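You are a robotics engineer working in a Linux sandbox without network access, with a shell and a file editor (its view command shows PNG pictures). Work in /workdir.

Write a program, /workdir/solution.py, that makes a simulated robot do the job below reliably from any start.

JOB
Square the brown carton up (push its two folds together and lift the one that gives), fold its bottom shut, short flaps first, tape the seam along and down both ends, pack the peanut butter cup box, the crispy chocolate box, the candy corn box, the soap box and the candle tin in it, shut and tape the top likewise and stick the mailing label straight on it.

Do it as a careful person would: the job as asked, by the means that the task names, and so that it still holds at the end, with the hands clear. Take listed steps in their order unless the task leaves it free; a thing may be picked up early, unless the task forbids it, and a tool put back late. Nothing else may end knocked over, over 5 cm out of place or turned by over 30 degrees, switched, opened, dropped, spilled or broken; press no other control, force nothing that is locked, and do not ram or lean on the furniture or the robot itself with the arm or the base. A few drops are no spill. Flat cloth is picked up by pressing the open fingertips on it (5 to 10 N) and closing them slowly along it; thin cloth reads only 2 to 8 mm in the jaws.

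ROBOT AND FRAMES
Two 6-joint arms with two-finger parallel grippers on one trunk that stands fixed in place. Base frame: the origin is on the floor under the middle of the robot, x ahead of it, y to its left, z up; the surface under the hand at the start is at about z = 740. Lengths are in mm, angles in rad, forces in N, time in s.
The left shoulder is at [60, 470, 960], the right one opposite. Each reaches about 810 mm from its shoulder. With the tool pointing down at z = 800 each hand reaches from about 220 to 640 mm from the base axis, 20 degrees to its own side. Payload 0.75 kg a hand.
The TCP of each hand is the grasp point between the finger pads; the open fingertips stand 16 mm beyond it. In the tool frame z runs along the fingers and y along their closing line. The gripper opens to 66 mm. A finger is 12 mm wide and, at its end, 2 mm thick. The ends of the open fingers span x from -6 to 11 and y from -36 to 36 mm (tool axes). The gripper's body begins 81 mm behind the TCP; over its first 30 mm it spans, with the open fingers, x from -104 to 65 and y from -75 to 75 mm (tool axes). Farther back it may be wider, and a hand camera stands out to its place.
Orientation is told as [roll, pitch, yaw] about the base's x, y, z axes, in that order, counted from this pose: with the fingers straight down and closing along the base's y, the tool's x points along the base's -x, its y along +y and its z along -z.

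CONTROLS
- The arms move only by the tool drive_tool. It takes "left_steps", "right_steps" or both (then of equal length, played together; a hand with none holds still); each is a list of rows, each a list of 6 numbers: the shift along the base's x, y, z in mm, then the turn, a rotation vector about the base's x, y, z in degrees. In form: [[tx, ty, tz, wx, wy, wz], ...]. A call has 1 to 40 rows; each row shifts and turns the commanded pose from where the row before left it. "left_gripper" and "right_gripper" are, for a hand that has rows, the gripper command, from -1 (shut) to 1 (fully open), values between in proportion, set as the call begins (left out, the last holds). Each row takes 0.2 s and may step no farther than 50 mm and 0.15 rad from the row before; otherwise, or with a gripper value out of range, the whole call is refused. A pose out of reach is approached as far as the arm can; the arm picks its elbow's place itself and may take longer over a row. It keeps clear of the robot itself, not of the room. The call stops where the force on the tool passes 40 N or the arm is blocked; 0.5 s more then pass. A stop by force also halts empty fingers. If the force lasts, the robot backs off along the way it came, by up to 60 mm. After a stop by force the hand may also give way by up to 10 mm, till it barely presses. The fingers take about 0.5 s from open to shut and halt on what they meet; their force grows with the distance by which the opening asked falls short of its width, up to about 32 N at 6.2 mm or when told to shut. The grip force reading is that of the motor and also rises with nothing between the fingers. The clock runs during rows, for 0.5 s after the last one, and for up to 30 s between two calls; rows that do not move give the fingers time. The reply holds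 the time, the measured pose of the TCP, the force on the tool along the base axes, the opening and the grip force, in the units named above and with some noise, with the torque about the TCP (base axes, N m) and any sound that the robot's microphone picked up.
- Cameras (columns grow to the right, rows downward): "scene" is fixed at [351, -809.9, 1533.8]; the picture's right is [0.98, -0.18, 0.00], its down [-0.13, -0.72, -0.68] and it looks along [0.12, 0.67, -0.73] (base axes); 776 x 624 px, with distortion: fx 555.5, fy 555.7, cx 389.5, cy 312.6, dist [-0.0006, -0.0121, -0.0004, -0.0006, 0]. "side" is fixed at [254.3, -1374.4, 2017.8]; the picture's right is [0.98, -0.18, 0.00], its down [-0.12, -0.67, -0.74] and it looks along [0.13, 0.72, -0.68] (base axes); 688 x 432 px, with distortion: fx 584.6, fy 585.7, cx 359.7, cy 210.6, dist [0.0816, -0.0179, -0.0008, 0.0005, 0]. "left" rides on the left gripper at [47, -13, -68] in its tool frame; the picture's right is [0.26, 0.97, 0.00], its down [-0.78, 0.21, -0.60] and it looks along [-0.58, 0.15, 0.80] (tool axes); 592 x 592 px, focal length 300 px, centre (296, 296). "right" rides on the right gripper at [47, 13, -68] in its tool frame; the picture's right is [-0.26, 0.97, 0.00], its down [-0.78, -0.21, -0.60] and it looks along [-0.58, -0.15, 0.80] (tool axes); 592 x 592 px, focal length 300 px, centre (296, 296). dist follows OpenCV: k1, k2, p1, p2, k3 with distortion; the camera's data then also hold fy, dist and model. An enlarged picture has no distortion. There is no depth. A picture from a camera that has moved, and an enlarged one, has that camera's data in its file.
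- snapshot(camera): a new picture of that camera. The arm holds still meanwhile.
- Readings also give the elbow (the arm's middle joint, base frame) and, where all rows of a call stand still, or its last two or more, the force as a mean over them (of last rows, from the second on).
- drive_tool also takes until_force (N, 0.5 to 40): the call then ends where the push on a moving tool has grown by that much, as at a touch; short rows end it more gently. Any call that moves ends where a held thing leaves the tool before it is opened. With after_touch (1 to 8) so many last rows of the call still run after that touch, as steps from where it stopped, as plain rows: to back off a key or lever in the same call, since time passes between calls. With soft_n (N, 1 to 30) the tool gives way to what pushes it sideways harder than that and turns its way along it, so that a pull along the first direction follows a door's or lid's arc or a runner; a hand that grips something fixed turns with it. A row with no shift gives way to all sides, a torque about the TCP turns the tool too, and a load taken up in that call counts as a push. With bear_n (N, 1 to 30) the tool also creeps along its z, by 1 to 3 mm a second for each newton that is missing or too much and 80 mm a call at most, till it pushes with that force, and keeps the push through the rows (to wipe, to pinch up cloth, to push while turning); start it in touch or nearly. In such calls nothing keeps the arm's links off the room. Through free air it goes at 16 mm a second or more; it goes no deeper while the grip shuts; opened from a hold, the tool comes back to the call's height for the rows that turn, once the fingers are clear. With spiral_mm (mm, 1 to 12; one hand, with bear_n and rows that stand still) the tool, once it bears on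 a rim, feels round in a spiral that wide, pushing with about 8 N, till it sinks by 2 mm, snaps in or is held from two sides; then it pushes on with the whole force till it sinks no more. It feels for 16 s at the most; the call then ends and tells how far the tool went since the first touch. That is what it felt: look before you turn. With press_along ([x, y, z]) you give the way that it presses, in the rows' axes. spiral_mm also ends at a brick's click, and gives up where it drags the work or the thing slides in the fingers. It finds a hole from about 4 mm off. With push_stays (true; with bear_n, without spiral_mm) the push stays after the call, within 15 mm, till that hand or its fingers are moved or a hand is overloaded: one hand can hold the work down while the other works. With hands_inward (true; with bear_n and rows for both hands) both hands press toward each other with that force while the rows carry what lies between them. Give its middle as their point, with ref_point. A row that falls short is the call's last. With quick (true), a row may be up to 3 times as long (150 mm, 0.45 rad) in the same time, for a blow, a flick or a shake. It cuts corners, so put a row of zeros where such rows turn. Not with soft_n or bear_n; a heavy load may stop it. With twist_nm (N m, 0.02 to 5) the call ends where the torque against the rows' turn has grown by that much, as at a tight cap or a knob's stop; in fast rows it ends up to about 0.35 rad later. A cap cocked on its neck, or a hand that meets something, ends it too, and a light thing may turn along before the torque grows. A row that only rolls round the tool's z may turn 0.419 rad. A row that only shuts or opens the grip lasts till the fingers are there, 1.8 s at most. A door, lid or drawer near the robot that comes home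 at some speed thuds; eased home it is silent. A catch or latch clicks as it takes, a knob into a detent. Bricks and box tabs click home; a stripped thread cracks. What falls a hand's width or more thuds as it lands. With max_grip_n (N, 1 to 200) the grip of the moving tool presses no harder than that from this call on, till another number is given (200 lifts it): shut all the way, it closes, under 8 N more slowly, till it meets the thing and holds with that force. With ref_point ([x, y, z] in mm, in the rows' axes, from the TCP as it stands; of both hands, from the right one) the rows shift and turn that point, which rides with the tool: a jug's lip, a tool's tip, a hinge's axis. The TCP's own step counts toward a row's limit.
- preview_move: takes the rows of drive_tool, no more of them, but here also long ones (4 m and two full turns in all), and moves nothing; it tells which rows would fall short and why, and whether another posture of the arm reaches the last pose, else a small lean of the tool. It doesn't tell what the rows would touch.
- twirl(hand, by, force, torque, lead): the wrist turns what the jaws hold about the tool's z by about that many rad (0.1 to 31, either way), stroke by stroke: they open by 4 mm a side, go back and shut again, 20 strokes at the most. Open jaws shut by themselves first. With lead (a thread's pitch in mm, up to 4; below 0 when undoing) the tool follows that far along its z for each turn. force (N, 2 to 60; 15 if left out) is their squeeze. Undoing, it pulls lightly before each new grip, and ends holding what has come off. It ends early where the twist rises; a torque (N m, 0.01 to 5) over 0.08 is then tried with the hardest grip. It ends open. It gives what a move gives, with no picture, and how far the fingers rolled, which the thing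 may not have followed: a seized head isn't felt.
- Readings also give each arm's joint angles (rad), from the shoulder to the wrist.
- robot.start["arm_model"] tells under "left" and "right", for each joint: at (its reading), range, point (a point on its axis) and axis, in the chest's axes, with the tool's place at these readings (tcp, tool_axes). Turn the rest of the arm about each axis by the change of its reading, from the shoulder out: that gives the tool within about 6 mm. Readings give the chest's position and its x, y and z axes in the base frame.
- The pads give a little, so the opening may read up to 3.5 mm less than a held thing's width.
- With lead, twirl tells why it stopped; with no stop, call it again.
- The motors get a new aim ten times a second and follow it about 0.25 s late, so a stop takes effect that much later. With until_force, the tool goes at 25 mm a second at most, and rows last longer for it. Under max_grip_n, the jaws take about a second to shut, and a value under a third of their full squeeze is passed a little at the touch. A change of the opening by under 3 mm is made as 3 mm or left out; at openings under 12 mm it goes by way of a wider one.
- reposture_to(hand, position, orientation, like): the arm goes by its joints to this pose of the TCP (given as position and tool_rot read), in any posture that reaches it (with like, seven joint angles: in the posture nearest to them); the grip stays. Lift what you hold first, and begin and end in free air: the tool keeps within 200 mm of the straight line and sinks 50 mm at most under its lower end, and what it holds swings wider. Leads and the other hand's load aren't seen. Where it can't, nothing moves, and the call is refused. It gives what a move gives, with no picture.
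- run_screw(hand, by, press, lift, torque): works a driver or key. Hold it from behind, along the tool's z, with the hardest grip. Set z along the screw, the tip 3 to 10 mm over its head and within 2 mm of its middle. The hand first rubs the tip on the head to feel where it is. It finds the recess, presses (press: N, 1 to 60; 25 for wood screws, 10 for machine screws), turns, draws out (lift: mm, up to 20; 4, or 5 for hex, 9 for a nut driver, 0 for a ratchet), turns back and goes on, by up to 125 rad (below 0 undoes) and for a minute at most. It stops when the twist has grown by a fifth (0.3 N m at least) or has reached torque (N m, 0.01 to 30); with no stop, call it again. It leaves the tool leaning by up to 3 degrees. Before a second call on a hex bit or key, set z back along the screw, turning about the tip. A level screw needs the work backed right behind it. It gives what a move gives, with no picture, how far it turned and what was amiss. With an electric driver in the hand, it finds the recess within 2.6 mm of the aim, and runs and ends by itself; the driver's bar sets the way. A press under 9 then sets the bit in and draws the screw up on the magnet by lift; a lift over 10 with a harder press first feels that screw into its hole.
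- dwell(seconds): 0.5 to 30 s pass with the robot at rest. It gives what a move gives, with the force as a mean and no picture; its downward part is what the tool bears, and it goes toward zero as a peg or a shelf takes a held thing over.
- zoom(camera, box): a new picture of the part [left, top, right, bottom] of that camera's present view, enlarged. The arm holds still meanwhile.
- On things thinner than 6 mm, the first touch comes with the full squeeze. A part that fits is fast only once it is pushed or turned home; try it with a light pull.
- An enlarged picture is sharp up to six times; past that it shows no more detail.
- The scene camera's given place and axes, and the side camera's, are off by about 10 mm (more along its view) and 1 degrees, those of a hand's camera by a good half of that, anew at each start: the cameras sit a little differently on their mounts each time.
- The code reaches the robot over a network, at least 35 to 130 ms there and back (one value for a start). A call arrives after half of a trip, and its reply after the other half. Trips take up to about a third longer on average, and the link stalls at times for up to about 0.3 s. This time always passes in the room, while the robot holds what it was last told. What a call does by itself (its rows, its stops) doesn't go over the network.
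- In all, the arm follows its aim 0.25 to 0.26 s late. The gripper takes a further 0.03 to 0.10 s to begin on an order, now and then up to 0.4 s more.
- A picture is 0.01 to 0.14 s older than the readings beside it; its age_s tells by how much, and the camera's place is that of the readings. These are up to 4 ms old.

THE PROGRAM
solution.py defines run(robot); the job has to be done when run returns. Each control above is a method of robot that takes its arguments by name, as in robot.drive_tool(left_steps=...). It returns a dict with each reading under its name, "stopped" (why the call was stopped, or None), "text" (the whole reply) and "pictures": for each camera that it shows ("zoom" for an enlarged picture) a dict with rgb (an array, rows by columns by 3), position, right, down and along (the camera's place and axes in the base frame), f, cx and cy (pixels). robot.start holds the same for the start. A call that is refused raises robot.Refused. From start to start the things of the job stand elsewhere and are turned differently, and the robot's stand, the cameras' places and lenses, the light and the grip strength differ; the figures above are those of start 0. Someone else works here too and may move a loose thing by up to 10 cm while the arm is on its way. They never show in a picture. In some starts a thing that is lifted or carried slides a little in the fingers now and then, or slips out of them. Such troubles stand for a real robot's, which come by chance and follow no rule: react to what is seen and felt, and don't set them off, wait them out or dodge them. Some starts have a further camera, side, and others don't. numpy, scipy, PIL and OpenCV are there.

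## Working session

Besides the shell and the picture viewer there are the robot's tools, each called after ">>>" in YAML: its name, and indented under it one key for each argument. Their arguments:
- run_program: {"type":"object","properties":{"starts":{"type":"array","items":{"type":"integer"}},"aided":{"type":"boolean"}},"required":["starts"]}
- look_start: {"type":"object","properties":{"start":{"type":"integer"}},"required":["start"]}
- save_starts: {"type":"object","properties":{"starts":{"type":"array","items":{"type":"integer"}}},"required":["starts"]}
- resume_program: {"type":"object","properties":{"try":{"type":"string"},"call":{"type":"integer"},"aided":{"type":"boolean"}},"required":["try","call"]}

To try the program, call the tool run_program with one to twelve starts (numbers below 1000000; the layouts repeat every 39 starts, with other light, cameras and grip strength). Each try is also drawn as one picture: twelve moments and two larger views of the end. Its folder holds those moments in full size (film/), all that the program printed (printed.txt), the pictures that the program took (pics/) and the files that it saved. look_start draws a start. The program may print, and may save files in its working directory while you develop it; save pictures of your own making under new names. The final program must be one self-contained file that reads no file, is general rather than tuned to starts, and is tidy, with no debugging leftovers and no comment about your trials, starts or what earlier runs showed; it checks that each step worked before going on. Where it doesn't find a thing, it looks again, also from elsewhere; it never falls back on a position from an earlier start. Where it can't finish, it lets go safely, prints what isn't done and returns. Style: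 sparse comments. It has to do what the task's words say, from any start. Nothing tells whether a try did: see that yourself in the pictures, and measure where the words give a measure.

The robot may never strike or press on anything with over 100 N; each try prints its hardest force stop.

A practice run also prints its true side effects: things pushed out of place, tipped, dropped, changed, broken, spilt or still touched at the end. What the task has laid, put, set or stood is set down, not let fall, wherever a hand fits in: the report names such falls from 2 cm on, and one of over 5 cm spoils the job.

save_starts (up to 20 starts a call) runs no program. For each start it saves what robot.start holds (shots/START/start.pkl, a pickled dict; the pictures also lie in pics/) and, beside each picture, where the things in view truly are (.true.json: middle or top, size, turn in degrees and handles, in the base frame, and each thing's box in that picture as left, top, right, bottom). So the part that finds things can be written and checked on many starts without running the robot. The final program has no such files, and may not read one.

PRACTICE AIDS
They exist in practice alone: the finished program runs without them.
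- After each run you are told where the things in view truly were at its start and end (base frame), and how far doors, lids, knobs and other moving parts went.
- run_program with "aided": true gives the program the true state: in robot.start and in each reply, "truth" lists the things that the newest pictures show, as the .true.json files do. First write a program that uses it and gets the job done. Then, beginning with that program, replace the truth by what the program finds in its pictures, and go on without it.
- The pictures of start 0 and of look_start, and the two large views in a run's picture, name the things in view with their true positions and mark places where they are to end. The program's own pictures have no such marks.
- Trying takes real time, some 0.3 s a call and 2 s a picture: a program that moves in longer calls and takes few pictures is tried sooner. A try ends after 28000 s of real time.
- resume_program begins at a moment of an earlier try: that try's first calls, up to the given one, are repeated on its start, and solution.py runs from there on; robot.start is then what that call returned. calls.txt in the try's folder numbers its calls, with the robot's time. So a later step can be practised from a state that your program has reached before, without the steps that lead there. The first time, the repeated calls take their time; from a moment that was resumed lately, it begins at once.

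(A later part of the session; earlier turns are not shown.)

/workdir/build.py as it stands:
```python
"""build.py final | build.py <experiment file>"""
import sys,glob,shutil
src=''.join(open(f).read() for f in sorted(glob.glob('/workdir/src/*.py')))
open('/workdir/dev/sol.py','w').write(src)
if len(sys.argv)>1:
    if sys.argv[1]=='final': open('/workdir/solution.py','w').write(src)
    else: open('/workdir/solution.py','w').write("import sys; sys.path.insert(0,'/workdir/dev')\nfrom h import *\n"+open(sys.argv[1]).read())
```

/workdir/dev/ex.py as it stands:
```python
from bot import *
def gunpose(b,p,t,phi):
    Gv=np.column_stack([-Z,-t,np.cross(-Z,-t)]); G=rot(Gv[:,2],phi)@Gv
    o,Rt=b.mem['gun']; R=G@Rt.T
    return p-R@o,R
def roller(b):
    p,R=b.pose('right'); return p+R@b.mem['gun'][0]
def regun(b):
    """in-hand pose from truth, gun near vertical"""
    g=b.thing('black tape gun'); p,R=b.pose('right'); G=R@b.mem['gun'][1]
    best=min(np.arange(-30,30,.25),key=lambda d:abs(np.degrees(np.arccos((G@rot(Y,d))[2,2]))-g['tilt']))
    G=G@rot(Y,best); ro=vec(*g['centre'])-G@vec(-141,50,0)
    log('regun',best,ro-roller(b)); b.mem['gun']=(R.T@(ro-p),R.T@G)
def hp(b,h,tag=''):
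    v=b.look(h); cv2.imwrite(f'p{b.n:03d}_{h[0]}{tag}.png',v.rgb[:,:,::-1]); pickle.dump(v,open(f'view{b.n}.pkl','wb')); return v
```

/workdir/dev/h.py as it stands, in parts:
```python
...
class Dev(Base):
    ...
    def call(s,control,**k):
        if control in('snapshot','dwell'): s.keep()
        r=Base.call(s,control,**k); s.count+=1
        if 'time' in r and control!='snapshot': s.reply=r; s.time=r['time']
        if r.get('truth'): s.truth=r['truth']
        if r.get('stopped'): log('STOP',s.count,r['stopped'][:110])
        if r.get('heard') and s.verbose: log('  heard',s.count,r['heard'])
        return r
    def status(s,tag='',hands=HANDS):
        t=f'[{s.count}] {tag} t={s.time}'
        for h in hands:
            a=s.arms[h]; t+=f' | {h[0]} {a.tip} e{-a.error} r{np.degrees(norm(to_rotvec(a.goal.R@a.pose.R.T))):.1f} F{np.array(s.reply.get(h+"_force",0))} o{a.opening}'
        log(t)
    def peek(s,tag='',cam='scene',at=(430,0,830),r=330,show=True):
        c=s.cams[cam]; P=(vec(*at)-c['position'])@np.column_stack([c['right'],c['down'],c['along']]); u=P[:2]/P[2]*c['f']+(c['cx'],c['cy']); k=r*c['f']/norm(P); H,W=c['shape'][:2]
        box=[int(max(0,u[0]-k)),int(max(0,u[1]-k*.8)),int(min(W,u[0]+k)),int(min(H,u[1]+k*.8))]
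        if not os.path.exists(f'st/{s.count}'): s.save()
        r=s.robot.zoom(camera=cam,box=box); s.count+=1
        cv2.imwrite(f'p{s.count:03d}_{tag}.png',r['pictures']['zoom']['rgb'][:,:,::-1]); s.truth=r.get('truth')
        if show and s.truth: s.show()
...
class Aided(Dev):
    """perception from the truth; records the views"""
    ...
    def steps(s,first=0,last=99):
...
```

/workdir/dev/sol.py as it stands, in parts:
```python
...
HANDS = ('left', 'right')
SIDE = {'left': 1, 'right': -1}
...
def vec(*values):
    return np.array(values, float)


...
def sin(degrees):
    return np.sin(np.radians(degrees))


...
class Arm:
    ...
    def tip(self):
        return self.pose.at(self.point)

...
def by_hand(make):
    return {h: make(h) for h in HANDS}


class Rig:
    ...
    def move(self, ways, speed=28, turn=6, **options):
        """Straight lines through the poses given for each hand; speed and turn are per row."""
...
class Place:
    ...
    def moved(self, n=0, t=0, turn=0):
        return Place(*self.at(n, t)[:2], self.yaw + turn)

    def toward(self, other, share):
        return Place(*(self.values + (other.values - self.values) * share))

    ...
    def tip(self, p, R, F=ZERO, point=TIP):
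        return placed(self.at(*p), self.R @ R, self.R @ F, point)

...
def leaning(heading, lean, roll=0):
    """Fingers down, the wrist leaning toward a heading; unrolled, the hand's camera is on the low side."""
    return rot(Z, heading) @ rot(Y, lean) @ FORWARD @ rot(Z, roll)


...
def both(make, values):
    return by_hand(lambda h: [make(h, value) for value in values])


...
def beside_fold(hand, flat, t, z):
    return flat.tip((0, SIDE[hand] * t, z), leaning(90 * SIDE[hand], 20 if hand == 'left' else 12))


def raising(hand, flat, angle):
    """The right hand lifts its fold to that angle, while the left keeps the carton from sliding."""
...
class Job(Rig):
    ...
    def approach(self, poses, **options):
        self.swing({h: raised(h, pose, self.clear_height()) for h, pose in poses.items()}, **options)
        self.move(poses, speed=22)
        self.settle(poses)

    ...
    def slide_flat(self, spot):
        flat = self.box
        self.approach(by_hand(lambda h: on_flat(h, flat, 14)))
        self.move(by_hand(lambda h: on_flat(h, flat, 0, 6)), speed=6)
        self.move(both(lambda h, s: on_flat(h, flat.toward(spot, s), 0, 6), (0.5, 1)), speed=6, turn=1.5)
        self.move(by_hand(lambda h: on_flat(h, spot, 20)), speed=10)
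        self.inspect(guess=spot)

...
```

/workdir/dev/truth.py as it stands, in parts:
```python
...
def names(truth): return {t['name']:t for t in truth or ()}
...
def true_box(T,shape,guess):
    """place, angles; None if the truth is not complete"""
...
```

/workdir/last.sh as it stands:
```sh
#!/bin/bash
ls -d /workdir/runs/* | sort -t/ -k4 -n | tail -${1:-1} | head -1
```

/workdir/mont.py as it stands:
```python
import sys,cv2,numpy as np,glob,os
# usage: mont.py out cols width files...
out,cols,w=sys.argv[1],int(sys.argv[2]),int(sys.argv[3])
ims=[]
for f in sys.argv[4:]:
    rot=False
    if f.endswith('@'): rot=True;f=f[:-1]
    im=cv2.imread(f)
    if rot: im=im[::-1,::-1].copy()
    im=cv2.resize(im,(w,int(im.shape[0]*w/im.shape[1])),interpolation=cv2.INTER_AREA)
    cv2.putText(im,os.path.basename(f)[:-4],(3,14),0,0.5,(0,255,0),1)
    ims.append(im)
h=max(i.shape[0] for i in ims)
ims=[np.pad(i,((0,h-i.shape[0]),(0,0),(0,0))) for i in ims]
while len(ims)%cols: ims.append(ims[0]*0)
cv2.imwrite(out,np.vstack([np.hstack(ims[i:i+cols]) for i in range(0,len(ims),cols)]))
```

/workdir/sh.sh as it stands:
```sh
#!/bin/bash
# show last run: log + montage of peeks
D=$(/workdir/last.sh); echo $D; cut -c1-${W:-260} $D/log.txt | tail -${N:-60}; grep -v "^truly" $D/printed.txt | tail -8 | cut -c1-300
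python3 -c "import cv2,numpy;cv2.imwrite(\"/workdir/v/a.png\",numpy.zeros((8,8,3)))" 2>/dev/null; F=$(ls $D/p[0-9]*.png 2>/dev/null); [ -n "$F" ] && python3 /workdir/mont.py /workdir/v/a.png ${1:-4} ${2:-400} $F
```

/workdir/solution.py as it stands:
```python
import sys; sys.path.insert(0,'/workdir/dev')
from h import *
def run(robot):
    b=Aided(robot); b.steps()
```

>>> run_program:
  starts: [16]
  aided: true

```text
start 16: the program crashed; ended at 145 s after 70 calls; force stops 0; side effects: none; picture: runs/067_start16/film.png
truly, at the start (base frame, mm): brown carton middle [439.0, 75.0, 742.0], turned -90.0 degrees; peanut butter cup box middle [611.0, 437.0, 760.0], turned -6.0 degrees; brown carton inside top [394.0, 75.0, 828.0], turned -90.0 degrees; crispy chocolate box middle [601.0, 345.0, 759.0], turned -4.0 degrees; candy corn box middle [477.0, 452.0, 761.0], turned -9.0 degrees; soap box middle [472.0, 359.0, 761.0], turned -6.0 degrees; candle tin middle [384.0, 408.0, 764.0], turned -96.0 degrees; mailing label middle [464.0, -469.0, 821.0], turned -90.0 degrees; brown carton back bottom flap middle [345.0, -95.0, 752.0], turned to 0.0 degrees (shut 90.0, open 0.0); brown carton front bottom flap middle [345.0, 75.0, 742.0], turned to 0.0 degrees (shut 90.0, open 0.0); brown carton left bottom flap middle [349.0, 110.0, 749.0], turned to 0.0 degrees (shut 90.0, open 0.0); brown carton back wall middle [439.0, -95.0, 752.0], turned to 178.0 degrees (shut 90.0, open 0.0); brown carton right bottom flap middle [349.0, -130.0, 745.0], turned to -0.0 degrees (shut 90.0, open 0.0); brown carton left wall middle [439.0, 110.0, 749.0], turned to 2.0 degrees (shut 90.0, open 0.0); brown carton right wall middle [439.0, -130.0,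 745.0], turned to 2.0 degrees (shut 90.0, open 0.0); brown carton back top flap middle [533.0, -95.0, 752.0], turned to 0.0 degrees (shut 90.0, open 0.0)
truly, at the end (base frame, mm): brown carton middle [438.0, 120.0, 742.0], turned -91.0 degrees; peanut butter cup box middle [611.0, 437.0, 760.0], turned -6.0 degrees; brown carton inside top [393.0, 121.0, 828.0], turned -91.0 degrees; crispy chocolate box middle [601.0, 345.0, 759.0], turned -4.0 degrees; candy corn box middle [477.0, 452.0, 761.0], turned -9.0 degrees; soap box middle [472.0, 359.0, 761.0], turned -6.0 degrees; candle tin middle [384.0, 408.0, 764.0], turned -96.0 degrees; mailing label middle [464.0, -469.0, 821.0], turned -90.0 degrees; brown carton back bottom flap middle [341.0, -36.0, 809.0], turned to 0.1 degrees (shut 90.0, open 0.0); brown carton back wall middle [435.0, -37.0, 809.0], turned to 158.1 degrees (shut 90.0, open 0.0); brown carton left bottom flap middle [349.0, 164.0, 777.0], turned to 0.0 degrees (shut 90.0, open 0.0); brown carton right bottom flap middle [344.0, -78.0, 774.0], turned to -0.0 degrees (shut 90.0, open 0.0); brown carton right wall middle [434.0, -79.0, 774.0], turned to 21.9 degrees (shut 90.0, open 0.0); brown carton left wall middle [438.0, 162.0, 777.0], turned to 21.9 degrees (shut 90.0, open 0.0); brown carton back top flap middle [529.0, -39.0, 809.0], turned to 0.1 degrees (shut 90.0, open 0.0); brown carton front bottom flap middle [344.0, 122.0, 742.0], turned to 0.1 degrees (shut 90.0, open 0.0)
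truly, parts that move: brown carton back bottom flap turns from 90 (shut) to 0 (open) degrees: 0 at the start, 0 to 0.1 on the way, 0.1 at the end; brown carton front bottom flap turns from 90 (shut) to 0 (open) degrees: 0 at the start, 0 to 0.1 on the way, 0.1 at the end; brown carton left bottom flap turns from 90 (shut) to 0 (open) degrees: 0 at the start, 0 to 0 on the way, 0 at the end; brown carton back wall turns from 90 (shut) to 0 (open) degrees: 178 at the start, 91.3 to 178 on the way, 158.1 at the end; brown carton right bottom flap turns from 90 (shut) to 0 (open) degrees: -0 at the start, -0 to -0 on the way, -0 at the end; brown carton left wall turns from 90 (shut) to 0 (open) degrees: 2 at the start, 2 to 88.7 on the way, 21.9 at the end; brown carton right wall turns from 90 (shut) to 0 (open) degrees: 2 at the start, 2 to 88.7 on the way, 21.9 at the end; brown carton back top flap turns from 90 (shut) to 0 (open) degrees: 0 at the start, 0 to 0.1 on the way, 0.1 at the end
Traceback (most recent call last):
  File "solution.py", line 4, in run
    b=Aided(robot); b.steps()
                    ~~~~~~~^^
  File "/workdir/dev/h.py", line 114, in steps
    try: getattr(s,st)()
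         ~~~~~~~~~~~~~^^
  File "/workdir/dev/sol.py", line 1174, in step_bottom_long
    self.fold_long_flaps()
    ~~~~~~~~~~~~~~~~~~~~^^
  File "/workdir/dev/sol.py", line 929, in fold_long_flaps
    first = by_hand(lambda h: min(self.angles['long', h], 60))
  File "/workdir/dev/sol.py", line 231, in by_hand
    return {h: make(h) for h in HANDS}
               ~~~~^^^
  File "/workdir/dev/sol.py", line 929, in <lambda>
    first = by_hand(lambda h: min(self.angles['long', h], 60))
                                  ~~~~~~~~~~~^^^^^^^^^^^
KeyError: ('long', 'left')
```

```bash
cd /workdir && cat runs/067*/log.txt | cut -c1-400
```

```text
--- 0 survey call 0 t=0
things (439.0, -10.0) turned 0.0 {'name': 'treat board', 'centre': [512.0, 403.0, 743.0], 'size': [200.0, 320.0, 6.0], 'yaw': -96.0, 'tilt': 0, 'foot_top_z': [740.0, 746.0]} {'name': 'tool board', 'centre': [459.0, -395.0, 743.0], 'size': [280.0, 330.0, 6.0], 'yaw': -90.0, 'tilt': 0, 'foot_top_z': [740.0, 746.0]} (599.0, -376.0) turned 0.0 (464.0, -469.0) turned 0.0
[24] t=29.5 flat (439.0, -10.0) turned 0.0 d[0. 0.] 0.0 wall 2.0 z 749.0 tilt 0 
--- 1 step_square call 24 t=29.5
[42] t=73.4 tube (436.0, 41.5) turned -1.0 d[ -3.  -33.5] -1.0 wall 21.9 z 777.0 tilt 0 
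--- 2 step_stand call 42 t=73.4
[54] t=105.1 bottom up (436.0, 41.5) turned -1.0 d[51.  41.5] -1.0 wall 21.9 z 777.0 tilt 0 sL=0 sR=-0 lR=0
--- 3 step_bottom_short call 54 t=105.1
no truth ['brown carton', 'brown carton back bottom flap', 'brown carton back top flap', 'brown carton back wall', 'brown carton inside', 'brown carton left bottom flap', 'brown carton left top flap', 'brown carton left wall', 'brown carton right bottom flap', 'brown carton right wall', 'candle tin', 'candy corn box', 'crispy chocolate box', 'mailing label', 'peanut butter cup box', 'soap box']
[70] t=144.8 bottom up (436.0, 41.5) turned -1.0 d[0. 0.] 0.0 wall 21.9 z 777.0 tilt 0 sL=0 sR=-0 lR=0
--- 4 step_bottom_long call 70 t=144.8
```

View /workdir/runs/067_start16/film.png

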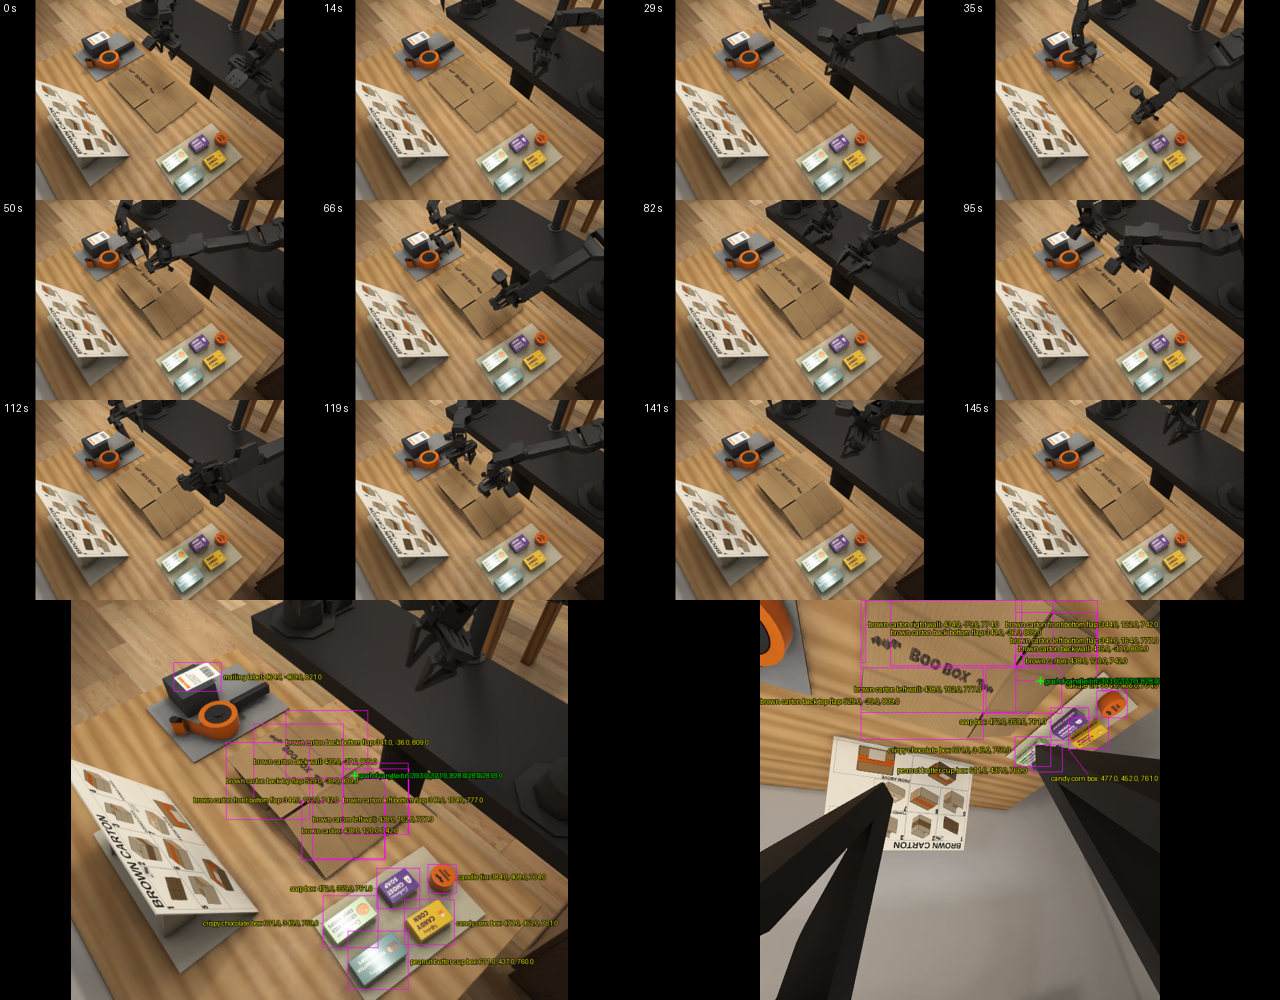

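```bash
cd /workdir && sed -n 1,45p dev/steps.py | cut -c1-330; cat runs/019*/log.txt | cut -c1-250 | tail -30; python3 mont.py v/a.png 3 520 runs/067*/film/*0[3-6]*; ls runs/067*/film
```

```text
from ex import *
rad=np.radians
def frame(yaw): return Rz(rad(yaw))
def square(b,c,yaw):
    F=frame(yaw); W=lambda x,y,z: vec(c[0],c[1],0)+F@vec(x,y,z)
    RL=F@aim(vec(0,-np.sin(0.7),-np.cos(0.7)),y=X)
    RR=lambda t: F@aim(vec(0,np.sin(rad(t)),-np.cos(rad(t))),y=-X)
    b.go(left=tip(W(0,216,800),RL),right=tip(W(0,-216,830),RR(12)))
    b.go(left=tip(W(0,214,756),RL),right=tip(W(0,-216,758),RR(12)),speed=12)
    b.settle(*HANDS,tol=3)
    b.go(left=tip(W(0,212,742),RL),right=tip(W(0,-216,745),RR(12)),speed=5)
    b.go(left=tip(W(0,203,742),RL),right=tip(W(0,-190,745),RR(12)),speed=5); b.status('pushed')
    def arc(a0,a1,hinge=-35,step=4):
        P=[]
        for a in np.linspace(a0,a1,int(abs(a1-a0)/step)+1)[1:]:
            t=rad(a); r=158; off=np.interp(a,[0,30,60],[0,4,7])
            P.append(tip(W(0,hinge-r*np.cos(t)-off*np.sin(t),745+r*np.sin(t)-off*np.cos(t)),RR(np.interp(a,[0,10,45,135],[12,12,40,45]))))
        return P
    b.follow(right=arc(0,84)); b.status('84')
    hinge=-35
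    top=lambda a,dz: tip(W(0,hinge+85-173*np.cos(rad(a)),744+173*np.sin(rad(a))+dz),RL)
    b.follow(left=[tip(W(0,250,790),RL),tip(W(0,250,950),RL),top(81,35)]); b.tr()
    b.go(left=top(81,-10),speed=8); b.status('top'); b.tr()
    A=np.linspace(81,135,13)[1:]
    b.shift('right',F@vec(0,-60,30)); b.tr()
    b.follow(left=[top(a,-10) for a in A]); b.status('135'); b.tr()
    b.grip('left',1,40); b.grip('left',1,15); b.tr()
    b.follow(left=[top(a,dz) for a,dz in zip(np.linspace(135,90,7),np.linspace(-10,-4,7))]); b.status('90'); b.tr()
    b.go(left=top(90,50)); b.tr()
def clamp(c,R,ax,k,half,tilt=30,at=(0,0,0),yaw=0,force=0):
    """poses of both hands pressing on opposite walls; ax points from right to left hand"""
    out={}
    for h in HANDS:
        n=-SIDE[h]*(R@ax); y=SIDE[h]*(R@k); m=np.cross(y,n)
        t=rad(tilt)*(m@-Z)+rad(yaw)*(m@np.cross(Z,n))
        out[h]=tip(c+R@vec(*at)-n*half,aim(n*np.cos(t)+m*np.sin(t),y=y),n*force)
    return out
def both(P): return {h:[p[h] for p in P] for h in HANDS}
def carton(b):
    """true carton frame: x long (right->left wall), y front->back wall, z bottom->top"""
    T={t['name']:vec(*t['centre']) for t in b.truth if 'centre' in t}
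    n='brown carton '
    return T
def short_arc(c,F,hz,a0,a1,step=8):
    P=[]
[19] resumed t=23.4 | l [376.6 327.9 979.9] e[ 0.9 -2.1 -4.2] F[ 4.8 -0.9  0.8] o66.0 | r [ 376.6 -326.5  987.7] e[0.8 3.3 3.7] F[3.1 1.2 0.7] o66.0
[25] pushed t=34.4 | l [441.5 199.6 743. ] e[2.4 6.6 1.1] F[-4.9  8.7  4.5] o66.0 | r [ 444.4 -217.9  742.8] e[  5.6 -17.7  -2.2] F[-3.9 -9.9  2. ] o66.0
[26] 84 t=39.3 | l [448.  206.5 742.6] e[ 8.6 13.4  0.7] F[-2.   8.5  4.9] o66.0 | r [450.2 -74.8 906.8] e[11.2 -6.4  5.3] F[-3.2 -4.5  7.6] o66.0
      C [449.0, 78.0, 742.0] y-89.0 t0, back B=0, back T=0, back wall=99, left B=0, left wall=81, right B=-0, right T=-0, right wall=81
[29] top t=45.5 | l [435.9   6.3 917.7] e[-3.1 -6.2 12.6] F[-2.6  4.2 11.8] o66.0 | r [450.7 -73.9 907.4] e[11.6 -5.5  6. ] F[-4.2 -9.8 10.8] o66.0
      C [449.0, 78.0, 742.0] y-89.0 t0, back B=0, back T=0, back wall=99, left B=0, left wall=81, right B=-0, right T=-0, right wall=81
      C [450.0, 78.0, 742.0] y-89.0 t0, back B=0, back T=0, back wall=100, left B=0, left wall=80, right B=-0, right T=-0, right wall=80
[33] 135 t=50.1 | l [439.8 150.3 870.3] e[  0.7 -11.5  13.7] F[ 2.2 -3.4 10.7] o66.0 | r [ 443.2 -129.5  926.9] e[ 4.5 -0.9 -4.5] F[ 3.9  1.9 -0.5] o66.0
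      C [458.0, 73.0, 742.0] y-88.0 t0, back B=0, back T=0, back wall=45, left B=0, left T=0, left wall=135, right B=-0, right wall=135
      C [458.0, 73.0, 742.0] y-88.0 t0, back B=0, back T=0, back wall=45, left B=-0, left T=-0, left wall=135, right B=-0, right wall=135
[38] 90 t=64.8 | l [441.4  37.5 920.6] e[ 2.1 -2.1  7.4] F[-2.8  2.1  4. ] o66.0 | r [ 442.2 -129.8  928.3] e[ 3.4 -1.2 -3. ] F[ 2.3  2.3 -1.3] o66.0
      C [458.0, 71.0, 742.0] y-88.0 t0, back B=0, back T=0, back wall=86, left B=-0, left wall=94, right B=-0, right T=-0, right wall=94
      C [458.0, 72.0, 742.0] y-88.0 t0, back B=0, back T=0, back wall=86, left B=-0, left wall=94, right B=-0, right T=-0, right wall=94
      C [458.0, 72.0, 742.0] y-88.0 t0, back B=0, back T=0, back wall=86, left B=-0, left wall=94, right B=-0, right T=-0, right wall=94
[458.  72. 828.] [[-0.  0.  1.]
 [ 1.  0.  0.]
 [ 0.  1. -0.]]
{'left': array([0.1, 0.5, 2. , 1.3, 1.1, 0.7]), 'right': array([0.4, 0.7, 1.7, 1.4, 1. , 0.9])}
00_0s.png
01_14s.png
02_29s.png
03_35s.png
04_50s.png
05_66s.png
06_82s.png
07_95s.png
08_112s.png
09_119s.png
10_141s.png
11_145s.png
```

```bash
cd /workdir && cat > exp/e3.py <<'E'
def run(robot):
    b=Aided(robot,'067_start16',24); self=b
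    flat, tube = self.box, self.box.moved(0, 85)
    self.approach(by_hand(lambda h: beside_fold(h, flat, 216, 757))); b.status('beside')
    self.move({'left': beside_fold('left', flat, 213, 742), 'right': beside_fold('right', flat, 216, 745)}, speed=5); b.status('down')
    self.move({'left': raising('left', flat, 0), 'right': beside_fold('right', flat, 190, 745)}, speed=5); b.status('pushed'); b.peek('pushed')
    for a in (4,28,44,60,72):
        self.move(both(lambda h, angle: raising(h, flat, angle), steps(a, {4:28,28:44,44:60,60:72,72:84}[a], 4))); b.status(str(a)); b.peek(str(a))
E
python3 build.py exp/e3.py
```

```text
(no output)
```

>>> resume_program:
  try: "067_start16"
  call: 24
  aided: true

```text
start 16: the program crashed; ended at 48 s after 14 calls; force stops 0; side effects: parcel right is still touched; parcel left is still touched; picture: runs/068_start16/film.png
truly, at the start (base frame, mm): brown carton middle [439.0, 75.0, 742.0], turned -90.0 degrees; peanut butter cup box middle [611.0, 437.0, 760.0], turned -6.0 degrees; brown carton inside top [394.0, 75.0, 828.0], turned -90.0 degrees; crispy chocolate box middle [601.0, 345.0, 759.0], turned -4.0 degrees; candy corn box middle [477.0, 452.0, 761.0], turned -9.0 degrees; soap box middle [472.0, 359.0, 761.0], turned -6.0 degrees; candle tin middle [384.0, 408.0, 764.0], turned -96.0 degrees; mailing label middle [464.0, -469.0, 821.0], turned -90.0 degrees; brown carton back bottom flap middle [345.0, -95.0, 752.0], turned to 0.0 degrees (shut 90.0, open 0.0); brown carton front bottom flap middle [345.0, 75.0, 742.0], turned to 0.0 degrees (shut 90.0, open 0.0); brown carton left bottom flap middle [349.0, 110.0, 749.0], turned to 0.0 degrees (shut 90.0, open 0.0);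 brown carton back wall middle [439.0, -95.0, 752.0], turned to 178.0 degrees (shut 90.0, open 0.0); brown carton right bottom flap middle [349.0, -130.0, 745.0], turned to -0.0 degrees (shut 90.0, open 0.0); brown carton left wall middle [439.0, 110.0, 749.0], turned to 2.0 degrees (shut 90.0, open 0.0); brown carton right wall middle [439.0, -130.0, 745.0], turned to 2.0 degrees (shut 90.0, open 0.0); brown carton back top flap middle [533.0, -95.0, 752.0], turned to 0.0 degrees (shut 90.0, open 0.0)
truly, at the end (base frame, mm): brown carton middle [462.0, 125.0, 791.0], turned -86.0 degrees; peanut butter cup box middle [611.0, 437.0, 760.0], turned -6.0 degrees; brown carton inside top [421.0, 154.0, 874.0], turned -86.0 degrees; crispy chocolate box middle [601.0, 345.0, 759.0], turned -4.0 degrees; candy corn box middle [477.0, 452.0, 761.0], turned -9.0 degrees; soap box middle [472.0, 359.0, 761.0], turned -6.0 degrees; candle tin middle [384.0, 408.0, 764.0], turned -96.0 degrees; mailing label middle [464.0, -469.0, 821.0], turned -90.0 degrees; brown carton left wall middle [460.0, 160.0, 785.0], turned to 2.1 degrees (shut 90.0, open 0.0); brown carton right wall middle [476.0, -65.0, 866.0], turned to 2.1 degrees (shut 90.0, open 0.0); brown carton left top flap middle [550.0, 165.0, 779.0], turned to -0.1 degrees (shut 90.0, open 0.0); brown carton left bottom flap middle [371.0, 156.0, 790.0], turned to 0.0 degrees (shut 90.0, open 0.0); brown carton right bottom flap middle [386.0, -69.0, 871.0], turned to -0.0 degrees (shut 90.0, open 0.0); brown carton right top flap middle [566.0, -61.0, 860.0], turned to -0.0 degrees (shut 90.0, open 0.0); brown carton back wall middle [474.0, -30.0, 860.0], turned to 177.9 degrees (shut 90.0, open 0.0); brown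 carton front top flap middle [556.0, 130.0, 785.0], turned to 0.4 degrees (shut 90.0, open 0.0)
truly, parts that move: brown carton back bottom flap turns from 90 (shut) to 0 (open) degrees: 0 at the start, 0 to 0 on the way, 0 at the end; brown carton front bottom flap turns from 90 (shut) to 0 (open) degrees: 0 at the start, 0 to 0 on the way, 0 at the end; brown carton left bottom flap turns from 90 (shut) to 0 (open) degrees: 0 at the start, 0 to 0 on the way, 0 at the end; brown carton back wall turns from 90 (shut) to 0 (open) degrees: 178 at the start, 177.9 to 178 on the way, 177.9 at the end; brown carton right bottom flap turns from 90 (shut) to 0 (open) degrees: -0 at the start, -0 to -0 on the way, -0 at the end; brown carton left wall turns from 90 (shut) to 0 (open) degrees: 2 at the start, 2 to 2.1 on the way, 2.1 at the end; brown carton right wall turns from 90 (shut) to 0 (open) degrees: 2 at the start, 2 to 2.1 on the way, 2.1 at the end; brown carton back top flap turns from 90 (shut) to 0 (open) degrees: 0 at the start, 0 to 0 on the way, 0 at the end
Traceback (most recent call last):
  File "solution.py", line 10, in run
    self.move(both(lambda h, angle: raising(h, flat, angle), steps(a, {4:28,28:44,44:60,60:72,72:84}[a], 4))); b.status(str(a)); b.peek(str(a))
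    ~~~~~~~~~^^^^^^^^^^^^^^^^^^^^^^^^^^^^^^^^^^^^^^^^^^^^^^^^^^^^^^^^^^^^^^^^^^^^^^^^^^^^^^^^^^^^^^^^^^^^^^^^
  File "/workdir/dev/sol.py", line 267, in move
    self.drive({h: path[i:i + 40] for h, path in paths.items()}, **options)
    ~~~~~~~~~~^^^^^^^^^^^^^^^^^^^^^^^^^^^^^^^^^^^^^^^^^^^^^^^^^^^^^^^^^^^^^
  File "/workdir/dev/h.py", line 25, in drive
    s.keep(); before={h:s.arms[h].angles for h in paths}; Base.drive(s,paths,**k)
                                                          ~~~~~~~~~~^^^^^^^^^^^^^
  File "/workdir/dev/sol.py", line 254, in drive
    raise Trouble(stopped)
sol.Trouble: stopped in row 4 (right hand): the arm was blocked (hand on something outside); the commanded pose is now the measured one
```

```bash
cd /workdir && W=230 ./sh.sh 3 520
```

```text
/workdir/runs/068_start16
[26] beside t=34.7 | l [438.9 206.7 757.3] e[-0.1  0.7  0.3] r0.2 F[ 0.8 -0.4  0.9] o66.0 | r [ 438.3 -226.8  756.1] e[-0.7 -0.8 -0.9] r0.3 F[2.  1.7 1.1] o66.0
[27] down t=36.1 | l [438.9 203.8 741.5] e[-0.1  0.8 -0.5] r0.1 F[-3.6  1.3  0.9] o66.0 | r [ 437.9 -227.3  743.8] e[-1.1 -1.3 -1.2] r0.4 F[-0.2 -0.4  2.7] o66.0
[28] pushed t=38.0 | l [442.6 202.1 740.7] e[ 3.6  9.1 -1.3] r0.7 F[-6.5  9.2  4.3] o66.0 | r [ 444.9 -218.4  742.3] e[  5.9 -18.4  -2.7] r1.2 F[-5.2 -9.9  3.3] o66.0
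      C [441.0, 76.0, 742.0] y-90.0 t0, back wall=178, left B=0, left T=0, left wall=2, right B=-0, right T=-0, right wall=2
[30] 4 t=40.3 | l [443.9 202.9 741. ] e[ 4.9  9.9 -1. ] r1.0 F[-6.9  9.1  6. ] o66.0 | r [ 449.2 -209.5  811.3] e[ 10.2 -23.2  -4.6] r1.4 F[ 2.9 -8.8  0.5] o66.0
      C [443.0, 78.0, 763.0] y-89.0 t10, back wall=178, left B=0, left T=0, left wall=2, right B=-0, right T=-0, right wall=2
[32] 28 t=42.3 | l [447.3 209.3 741.3] e[ 8.3 18.1 -2.9] r1.7 F[2.5 8.4 2.4] o66.0 | r [ 455.9 -193.   848.5] e[ 16.9 -30.6  -2.4] r2.4 F[  3.2 -13.5   2.3] o66.0
      C [447.0, 87.0, 774.0] y-89.0 t15, back wall=178, left B=0, left T=0, left wall=2, right B=-0, right T=-0, right wall=2
[34] 44 t=44.1 | l [454.5 225.7 743.2] e[ 15.5  38.3 -12.6] r3.0 F[ 4.8 14.2 -7.5] o66.0 | r [ 466.6 -169.   876.8] e[ 27.6 -39.   -1.5] r3.5 F[ -0.6 -16.1   3.2] o66.0
      C [456.0, 106.0, 785.0] y-88.0 t19, back wall=178, front T=0, left B=0, left T=0, left wall=2, right B=-0, right T=-0, right wall=2
[36] 60 t=45.8 | l [459.8 239.5 749.5] e[ 20.8  50.3 -15.3] r4.3 F[ 1.3 20.5 -7.1] o66.0 | r [ 479.2 -153.3  891.9] e[ 40.2 -52.8  -1.2] r4.8 F[ -3.5 -23.8   7.8] o65.8
      C [463.0, 121.0, 794.0] y-87.0 t20, back wall=178, front T=0, left B=0, left T=0, left wall=2, right B=-0, right T=-0, right wall=2
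STOP 38 stopped in row 4 (right hand): the arm was blocked (hand on something outside); the commanded pose is now the 
    self.drive({h: path[i:i + 40] for h, path in paths.items()}, **options)
    ~~~~~~~~~~^^^^^^^^^^^^^^^^^^^^^^^^^^^^^^^^^^^^^^^^^^^^^^^^^^^^^^^^^^^^^
  File "/workdir/dev/h.py", line 25, in drive
    s.keep(); before={h:s.arms[h].angles for h in paths}; Base.drive(s,paths,**k)
                                                          ~~~~~~~~~~^^^^^^^^^^^^^
  File "/workdir/dev/sol.py", line 254, in drive
    raise Trouble(stopped)
sol.Trouble: stopped in row 4 (right hand): the arm was blocked (hand on something outside); the commanded pose is now the measured one
```

View /workdir/v/a.png

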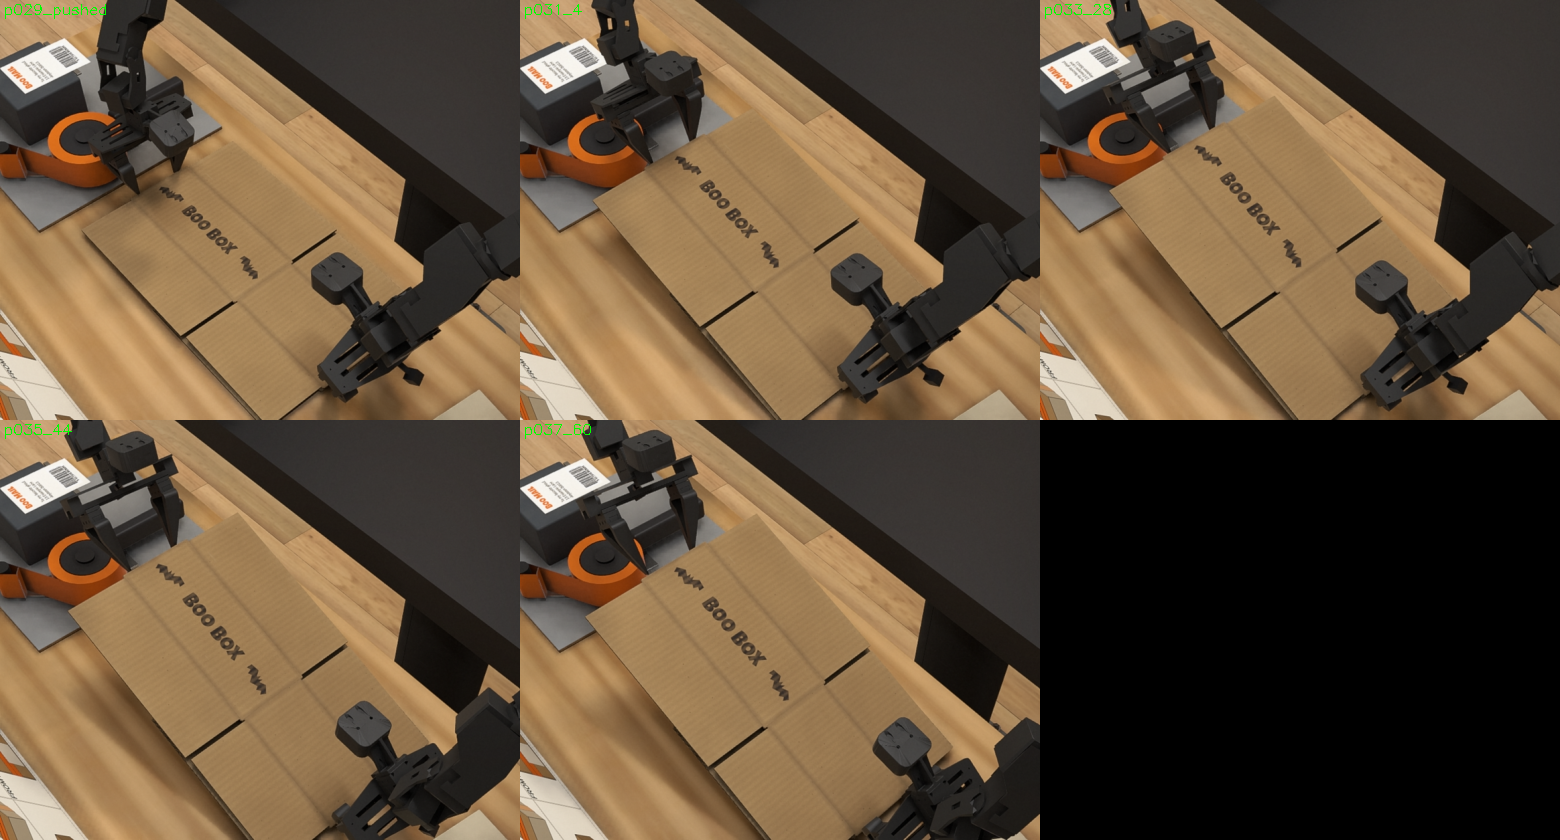

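```bash
cd /workdir && cat > exp/e3.py <<'E'
def run(robot):
    b=Aided(robot,'067_start16',24); self=b
    flat=self.box
    def P(h,t,z,lean,F=0,down=0):
        s=SIDE[h]; return flat.tip((0,s*t,z),leaning(90*s,lean),vec(0,-s*F,-down))
    first=True
    for ll,lr,zr,F in [(20,12,745,9),(27,12,745,9),(33,12,745,9),(40,12,745,9),(27,30,743,9),(27,30,747,9),(27,40,743,9),(20,12,745,16),(27,12,745,16),(40,12,745,16),(27,30,743,16)]:
        L=dict(left=ll,right=lr); Zs=dict(left=740+5*sin(ll),right=zr)
        pre=by_hand(lambda h:P(h,220,757,L[h]))
        if first: self.approach(pre); first=False
        else: self.move(pre,speed=10)
        self.move(by_hand(lambda h:P(h,214,Zs[h]+1,L[h])),speed=5)
        self.move(by_hand(lambda h:[P(h,209,Zs[h],L[h],2,1.5*(h=='left')),P(h,209,Zs[h],L[h],F,1.5*(h=='left'))]),speed=3); b.status(f'{ll} {lr} {zr} {F}')
        out=[]
        for dz in (12,24):
            self.move({'right':P('right',208,zr+dz,lr,F)},speed=4); b.call('snapshot',camera='scene'); T=names(b.truth)
            out.append((T[C+' left wall']['now'],T[C]['centre'],T[C]['tilt'],round(b.arms['right'].tip[2])))
        self.move({'right':P('right',209,zr,lr,F)},speed=6)
        self.move(by_hand(lambda h:P(h,212,Zs[h]+1,L[h])),speed=5)
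        self.move(pre,speed=8)
        b.call('snapshot',camera='scene'); T=names(b.truth); flat=true_box(T,'flat',None)[0]
        log('   ==>',out,'rest',T[C+' left wall']['now'],flat)
E
python3 build.py exp/e3.py
```

```text
(no output)
```

>>> resume_program:
  try: "067_start16"
  call: 24
  aided: true

```text
start 16: the program crashed; ended at 116 s after 79 calls; force stops 0; side effects: parcel gun is still touched; picture: runs/069_start16/film.png
truly, at the start (base frame, mm): brown carton middle [439.0, 75.0, 742.0], turned -90.0 degrees; peanut butter cup box middle [611.0, 437.0, 760.0], turned -6.0 degrees; brown carton inside top [394.0, 75.0, 828.0], turned -90.0 degrees; crispy chocolate box middle [601.0, 345.0, 759.0], turned -4.0 degrees; candy corn box middle [477.0, 452.0, 761.0], turned -9.0 degrees; soap box middle [472.0, 359.0, 761.0], turned -6.0 degrees; candle tin middle [384.0, 408.0, 764.0], turned -96.0 degrees; mailing label middle [464.0, -469.0, 821.0], turned -90.0 degrees; brown carton back bottom flap middle [345.0, -95.0, 752.0], turned to 0.0 degrees (shut 90.0, open 0.0); brown carton front bottom flap middle [345.0, 75.0, 742.0], turned to 0.0 degrees (shut 90.0, open 0.0); brown carton left bottom flap middle [349.0, 110.0, 749.0], turned to 0.0 degrees (shut 90.0, open 0.0); brown carton back wall middle [439.0, -95.0, 752.0], turned to 178.0 degrees (shut 90.0, open 0.0); brown carton right bottom flap middle [349.0, -130.0, 745.0], turned to -0.0 degrees (shut 90.0, open 0.0); brown carton left wall middle [439.0, 110.0, 749.0], turned to 2.0 degrees (shut 90.0, open 0.0); brown carton right wall middle [439.0, -130.0, 745.0], turned to 2.0 degrees (shut 90.0, open 0.0); brown carton back top flap middle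 [533.0, -95.0, 752.0], turned to 0.0 degrees (shut 90.0, open 0.0)
truly, at the end (base frame, mm): brown carton middle [456.0, -11.0, 742.0], turned -93.0 degrees; peanut butter cup box middle [611.0, 437.0, 760.0], turned -6.0 degrees; brown carton inside top [411.0, -8.0, 829.0], turned -93.0 degrees; crispy chocolate box middle [601.0, 345.0, 759.0], turned -4.0 degrees; candy corn box middle [477.0, 452.0, 761.0], turned -9.0 degrees; soap box middle [472.0, 359.0, 761.0], turned -6.0 degrees; candle tin middle [384.0, 408.0, 764.0], turned -96.0 degrees; mailing label middle [465.0, -470.0, 821.0], turned -90.0 degrees; brown carton right wall middle [446.0, -216.0, 746.0], turned to 2.0 degrees (shut 90.0, open 0.0); brown carton back wall middle [448.0, -180.0, 753.0], turned to 178.0 degrees (shut 90.0, open 0.0); brown carton right bottom flap middle [356.0, -211.0, 746.0], turned to 0.1 degrees (shut 90.0, open 0.0); brown carton right top flap middle [536.0, -220.0, 746.0], turned to 0.1 degrees (shut 90.0, open 0.0); brown carton back bottom flap middle [354.0, -176.0, 753.0], turned to 0.0 degrees (shut 90.0, open 0.0); black tape gun middle [471.0, -372.0, 777.0], turned 11.0 degrees; brown carton back top flap middle [541.0, -185.0, 753.0], turned to 0.0 degrees (shut 90.0, open 0.0); tool board middle [460.0, -396.0, 743.0], turned -90.0 degrees
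truly, parts that move: brown carton back bottom flap turns from 90 (shut) to 0 (open) degrees: 0 at the start, 0 to 0 on the way, 0 at the end; brown carton front bottom flap turns from 90 (shut) to 0 (open) degrees: 0 at the start, 0 to 0 on the way, 0 at the end; brown carton left bottom flap turns from 90 (shut) to 0 (open) degrees: 0 at the start, 0 to 0 on the way, 0 at the end; brown carton back wall turns from 90 (shut) to 0 (open) degrees: 178 at the start, 170.1 to 178 on the way, 178 at the end; brown carton right bottom flap turns from 90 (shut) to 0 (open) degrees: -0 at the start, -0 to 0.1 on the way, 0.1 at the end; brown carton left wall turns from 90 (shut) to 0 (open) degrees: 2 at the start, 2 to 9.9 on the way, 2 at the end; brown carton right wall turns from 90 (shut) to 0 (open) degrees: 2 at the start, 2 to 9.9 on the way, 2 at the end; brown carton back top flap turns from 90 (shut) to 0 (open) degrees: 0 at the start, 0 to 0 on the way, 0 at the end
Traceback (most recent call last):
  File "solution.py", line 24, in run
    log('   ==>',out,'rest',T[C+' left wall']['now'],flat)
                            ~^^^^^^^^^^^^^^^^
KeyError: 'brown carton left wall'
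```

```bash
cd /workdir && W=230 ./sh.sh 3 520
```

```text
/workdir/runs/069_start16
[29] 20 12 745 9 t=38.9 | l [437.8 199.7 741.2] e[-1.2  0.7 -0.5] r0.2 F[-6.3 18.   7.6] o66.0 | r [ 443.9 -220.5  745.5] e[ 4.9 -1.5  0.5] r0.7 F[ -3.8 -14.6   2. ] o66.0
   ==> [(5.3, [440.0, 74.0, 742.0], 0, 756), (9.2, [440.0, 73.0, 742.0], 0, 767)] rest 2.0 (441.0, -12.0) turned 0.0
[40] 27 12 745 9 t=50.6 | l [442.5 197.5 742.5] e[1.5 0.5 0.2] r0.2 F[-5.9 17.9  5.2] o66.0 | r [ 445.2 -220.6  745.5] e[4.2 0.4 0.5] r0.4 F[ -3.3 -17.    1.9] o66.0
   ==> [(5.6, [442.0, 72.0, 743.0], 0, 755), (9.9, [442.0, 71.0, 743.0], 0, 768)] rest 2.0 (441.0, -14.0) turned 0.0
[51] 33 12 745 9 t=62.0 | l [444.6 196.  743. ] e[3.6 1.  0.3] r0.7 F[-3.9 15.5  7.8] o66.0 | r [ 442.9 -222.1  743.8] e[ 1.9  0.9 -1.2] r0.3 F[ -2.1 -13.9   2.5] o66.0
   ==> [(2.0, [443.0, 71.0, 744.0], 1, 755), (2.0, [443.0, 71.0, 748.0], 3, 768)] rest 2.0 (444.0, -14.0) turned 0.0
[62] 40 12 745 9 t=73.4 | l [445.1 196.5 743.2] e[ 1.1  1.5 -0. ] r0.3 F[-8.1 17.3  9. ] o66.0 | r [ 445.8 -221.   744.3] e[ 1.8  2.  -0.7] r0.3 F[ -4.1 -14.8   1.8] o66.0
   ==> [(2.0, [447.0, 72.0, 744.0], 1, 755), (2.0, [447.0, 72.0, 748.0], 3, 768)] rest 2.0 (448.0, -14.0) turned 0.0
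[73] 27 30 743 9 t=85.3 | l [449.4 194.7 742.4] e[ 1.4 -0.3  0.2] r0.4 F[-5.1 16.9  6.2] o66.0 | r [ 453.6 -217.8  750.3] e[5.6 5.2 7.3] r2.3 F[ -9.1 -15.   13.8] o66.0
   ==> [(2.0, [448.0, 39.0, 742.0], 0, 759), (2.0, [448.0, 39.0, 742.0], 0, 773)] rest 2.0 (446.0, -50.0) turned 0.0
[84] 27 30 747 9 t=96.9 | l [446.7 160.5 741.7] e[ 0.7  1.5 -0.6] r0.4 F[-3.5 14.5  5.9] o66.0 | r [ 447.2 -247.7  753.6] e[ 1.2 11.3  6.6] r1.8 F[ -7.3 -13.6  10.6] o66.0
   ==> [(2.0, [447.0, 35.0, 743.0], 0, 762), (2.0, [447.0, 35.0, 743.0], 0, 774)] rest 2.0 (447.0, -51.0) turned 0.0
[95] 27 40 743 9 t=108.4 | l [430.4 132.8 743.7] e[-16.6 -25.2   1.4] r3.3 F[-3.4  3.3  2. ] o66.0 | r [ 456.2 -240.6  759.7] e[ 9.2 19.4 16.7] r4.0 F[-3.8 -5.3 18.3] o66.0
  File "<frozen runpy>", line 203, in _run_module_as_main
  File "<frozen runpy>", line 88, in _run_code
  File "solution.py", line 24, in run
    log('   ==>',out,'rest',T[C+' left wall']['now'],flat)
                            ~^^^^^^^^^^^^^^^^
KeyError: 'brown carton left wall'
```

```bash
cd /workdir && cat > exp/e3.py <<'E'
def run(robot):
    b=Aided(robot,'067_start16',24); self=b
    self.slide_flat(self.box.moved(0,30))
    flat=self.box; home=flat
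    def P(h,t,z,lean,F=0,down=0):
        s=SIDE[h]; return flat.tip((0,s*t,z),leaning(90*s,lean),vec(0,-s*F,-down))
    first=True; F=9
    for lr,ll,zr in itertools.product((12,22),(14,21,28,35),(743,745.5,748,750.5)):
        L=dict(left=ll,right=lr); Zs=dict(left=740+5*sin(ll),right=zr)
        pre=by_hand(lambda h:P(h,217,Zs[h]+3,L[h]))
        if first: self.approach(pre); first=False
        self.move(by_hand(lambda h:[pre[h],P(h,214,Zs[h]+1,L[h]),P(h,209,Zs[h],L[h],2,1.5*(h=='left')),P(h,209,Zs[h],L[h],F,1.5*(h=='left'))]),speed=5); z0=[b.arms[h].tip[2].round(1) for h in HANDS]
        self.move({'right':P('right',208,zr+20,lr,F)},speed=4); b.call('snapshot',camera='scene'); T=names(b.truth)
        log(lr,ll,zr,z0,'==>',T.get(C+' left wall',T.get(C+' right wall'))['now'],T[C]['centre'],T[C]['tilt'],round(b.arms['right'].tip[2]))
        self.move(by_hand(lambda h:[P(h,209,Zs[h],L[h],F),P(h,212,Zs[h]+1,L[h]),pre[h]]),speed=6)
        flat=true_box(T,'flat',None)[0].toward(home,0.3)
E
python3 build.py exp/e3.py
```

```text
(no output)
```

>>> resume_program:
  try: "067_start16"
  call: 24
  aided: true

```text
start 16: the program ran to its end; ended at 268 s after 141 calls; force stops 0; side effects: parcel back is still touched; picture: runs/070_start16/film.png
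truly, at the start (base frame, mm): brown carton middle [439.0, 75.0, 742.0], turned -90.0 degrees; peanut butter cup box middle [611.0, 437.0, 760.0], turned -6.0 degrees; brown carton inside top [394.0, 75.0, 828.0], turned -90.0 degrees; crispy chocolate box middle [601.0, 345.0, 759.0], turned -4.0 degrees; candy corn box middle [477.0, 452.0, 761.0], turned -9.0 degrees; soap box middle [472.0, 359.0, 761.0], turned -6.0 degrees; candle tin middle [384.0, 408.0, 764.0], turned -96.0 degrees; mailing label middle [464.0, -469.0, 821.0], turned -90.0 degrees; brown carton back bottom flap middle [345.0, -95.0, 752.0], turned to 0.0 degrees (shut 90.0, open 0.0); brown carton front bottom flap middle [345.0, 75.0, 742.0], turned to 0.0 degrees (shut 90.0, open 0.0); brown carton left bottom flap middle [349.0, 110.0, 749.0], turned to 0.0 degrees (shut 90.0, open 0.0); brown carton back wall middle [439.0, -95.0, 752.0], turned to 178.0 degrees (shut 90.0, open 0.0); brown carton right bottom flap middle [349.0, -130.0, 745.0], turned to -0.0 degrees (shut 90.0, open 0.0); brown carton left wall middle [439.0, 110.0, 749.0], turned to 2.0 degrees (shut 90.0, open 0.0); brown carton right wall middle [439.0, -130.0, 745.0], turned to 2.0 degrees (shut 90.0, open 0.0); brown carton back top flap middle [533.0, -95.0, 752.0], turned to 0.0 degrees (shut 90.0, open 0.0)
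truly, at the end (base frame, mm): brown carton middle [408.0, 29.0, 743.0], turned -91.0 degrees; peanut butter cup box middle [611.0, 437.0, 760.0], turned -6.0 degrees; brown carton inside top [364.0, 28.0, 830.0], turned -91.0 degrees; crispy chocolate box middle [601.0, 345.0, 759.0], turned -4.0 degrees; candy corn box middle [477.0, 452.0, 761.0], turned -9.0 degrees; soap box middle [472.0, 359.0, 761.0], turned -6.0 degrees; candle tin middle [384.0, 408.0, 764.0], turned -96.0 degrees; mailing label middle [464.0, -475.0, 821.0], turned -90.0 degrees; brown carton right wall middle [406.0, -176.0, 744.0], turned to 2.0 degrees (shut 90.0, open 0.0); brown carton right top flap middle [496.0, -177.0, 744.0], turned to 0.1 degrees (shut 90.0, open 0.0); brown carton back wall middle [407.0, -141.0, 751.0], turned to 178.0 degrees (shut 90.0, open 0.0); black tape gun middle [454.0, -358.0, 775.0], turned -4.0 degrees; brown carton left wall middle [408.0, 64.0, 751.0], turned to 2.0 degrees (shut 90.0, open 0.0); brown carton right bottom flap middle [316.0, -175.0, 744.0], turned to 0.5 degrees (shut 90.0, open 0.0); brown carton back top flap middle [500.0, -142.0, 751.0], turned to 0.0 degrees (shut 90.0, open 0.0); brown carton left top flap middle [498.0, 63.0, 751.0], turned to 0.1 degrees (shut 90.0, open 0.0)
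truly, parts that move: brown carton back bottom flap turns from 90 (shut) to 0 (open) degrees: 0 at the start, -1.3 to 0.1 on the way, -0.6 at the end; brown carton front bottom flap turns from 90 (shut) to 0 (open) degrees: 0 at the start, 0 to 0.1 on the way, 0.1 at the end; brown carton left bottom flap turns from 90 (shut) to 0 (open) degrees: 0 at the start, 0 to 0.3 on the way, 0.2 at the end; brown carton back wall turns from 90 (shut) to 0 (open) degrees: 178 at the start, 171.4 to 178 on the way, 178 at the end; brown carton right bottom flap turns from 90 (shut) to 0 (open) degrees: -0 at the start, -0 to 0.8 on the way, 0.5 at the end; brown carton left wall turns from 90 (shut) to 0 (open) degrees: 2 at the start, 2 to 8.6 on the way, 2 at the end; brown carton right wall turns from 90 (shut) to 0 (open) degrees: 2 at the start, 2 to 8.6 on the way, 2 at the end; brown carton back top flap turns from 90 (shut) to 0 (open) degrees: 0 at the start, 0 to 0 on the way, 0 at the end
```

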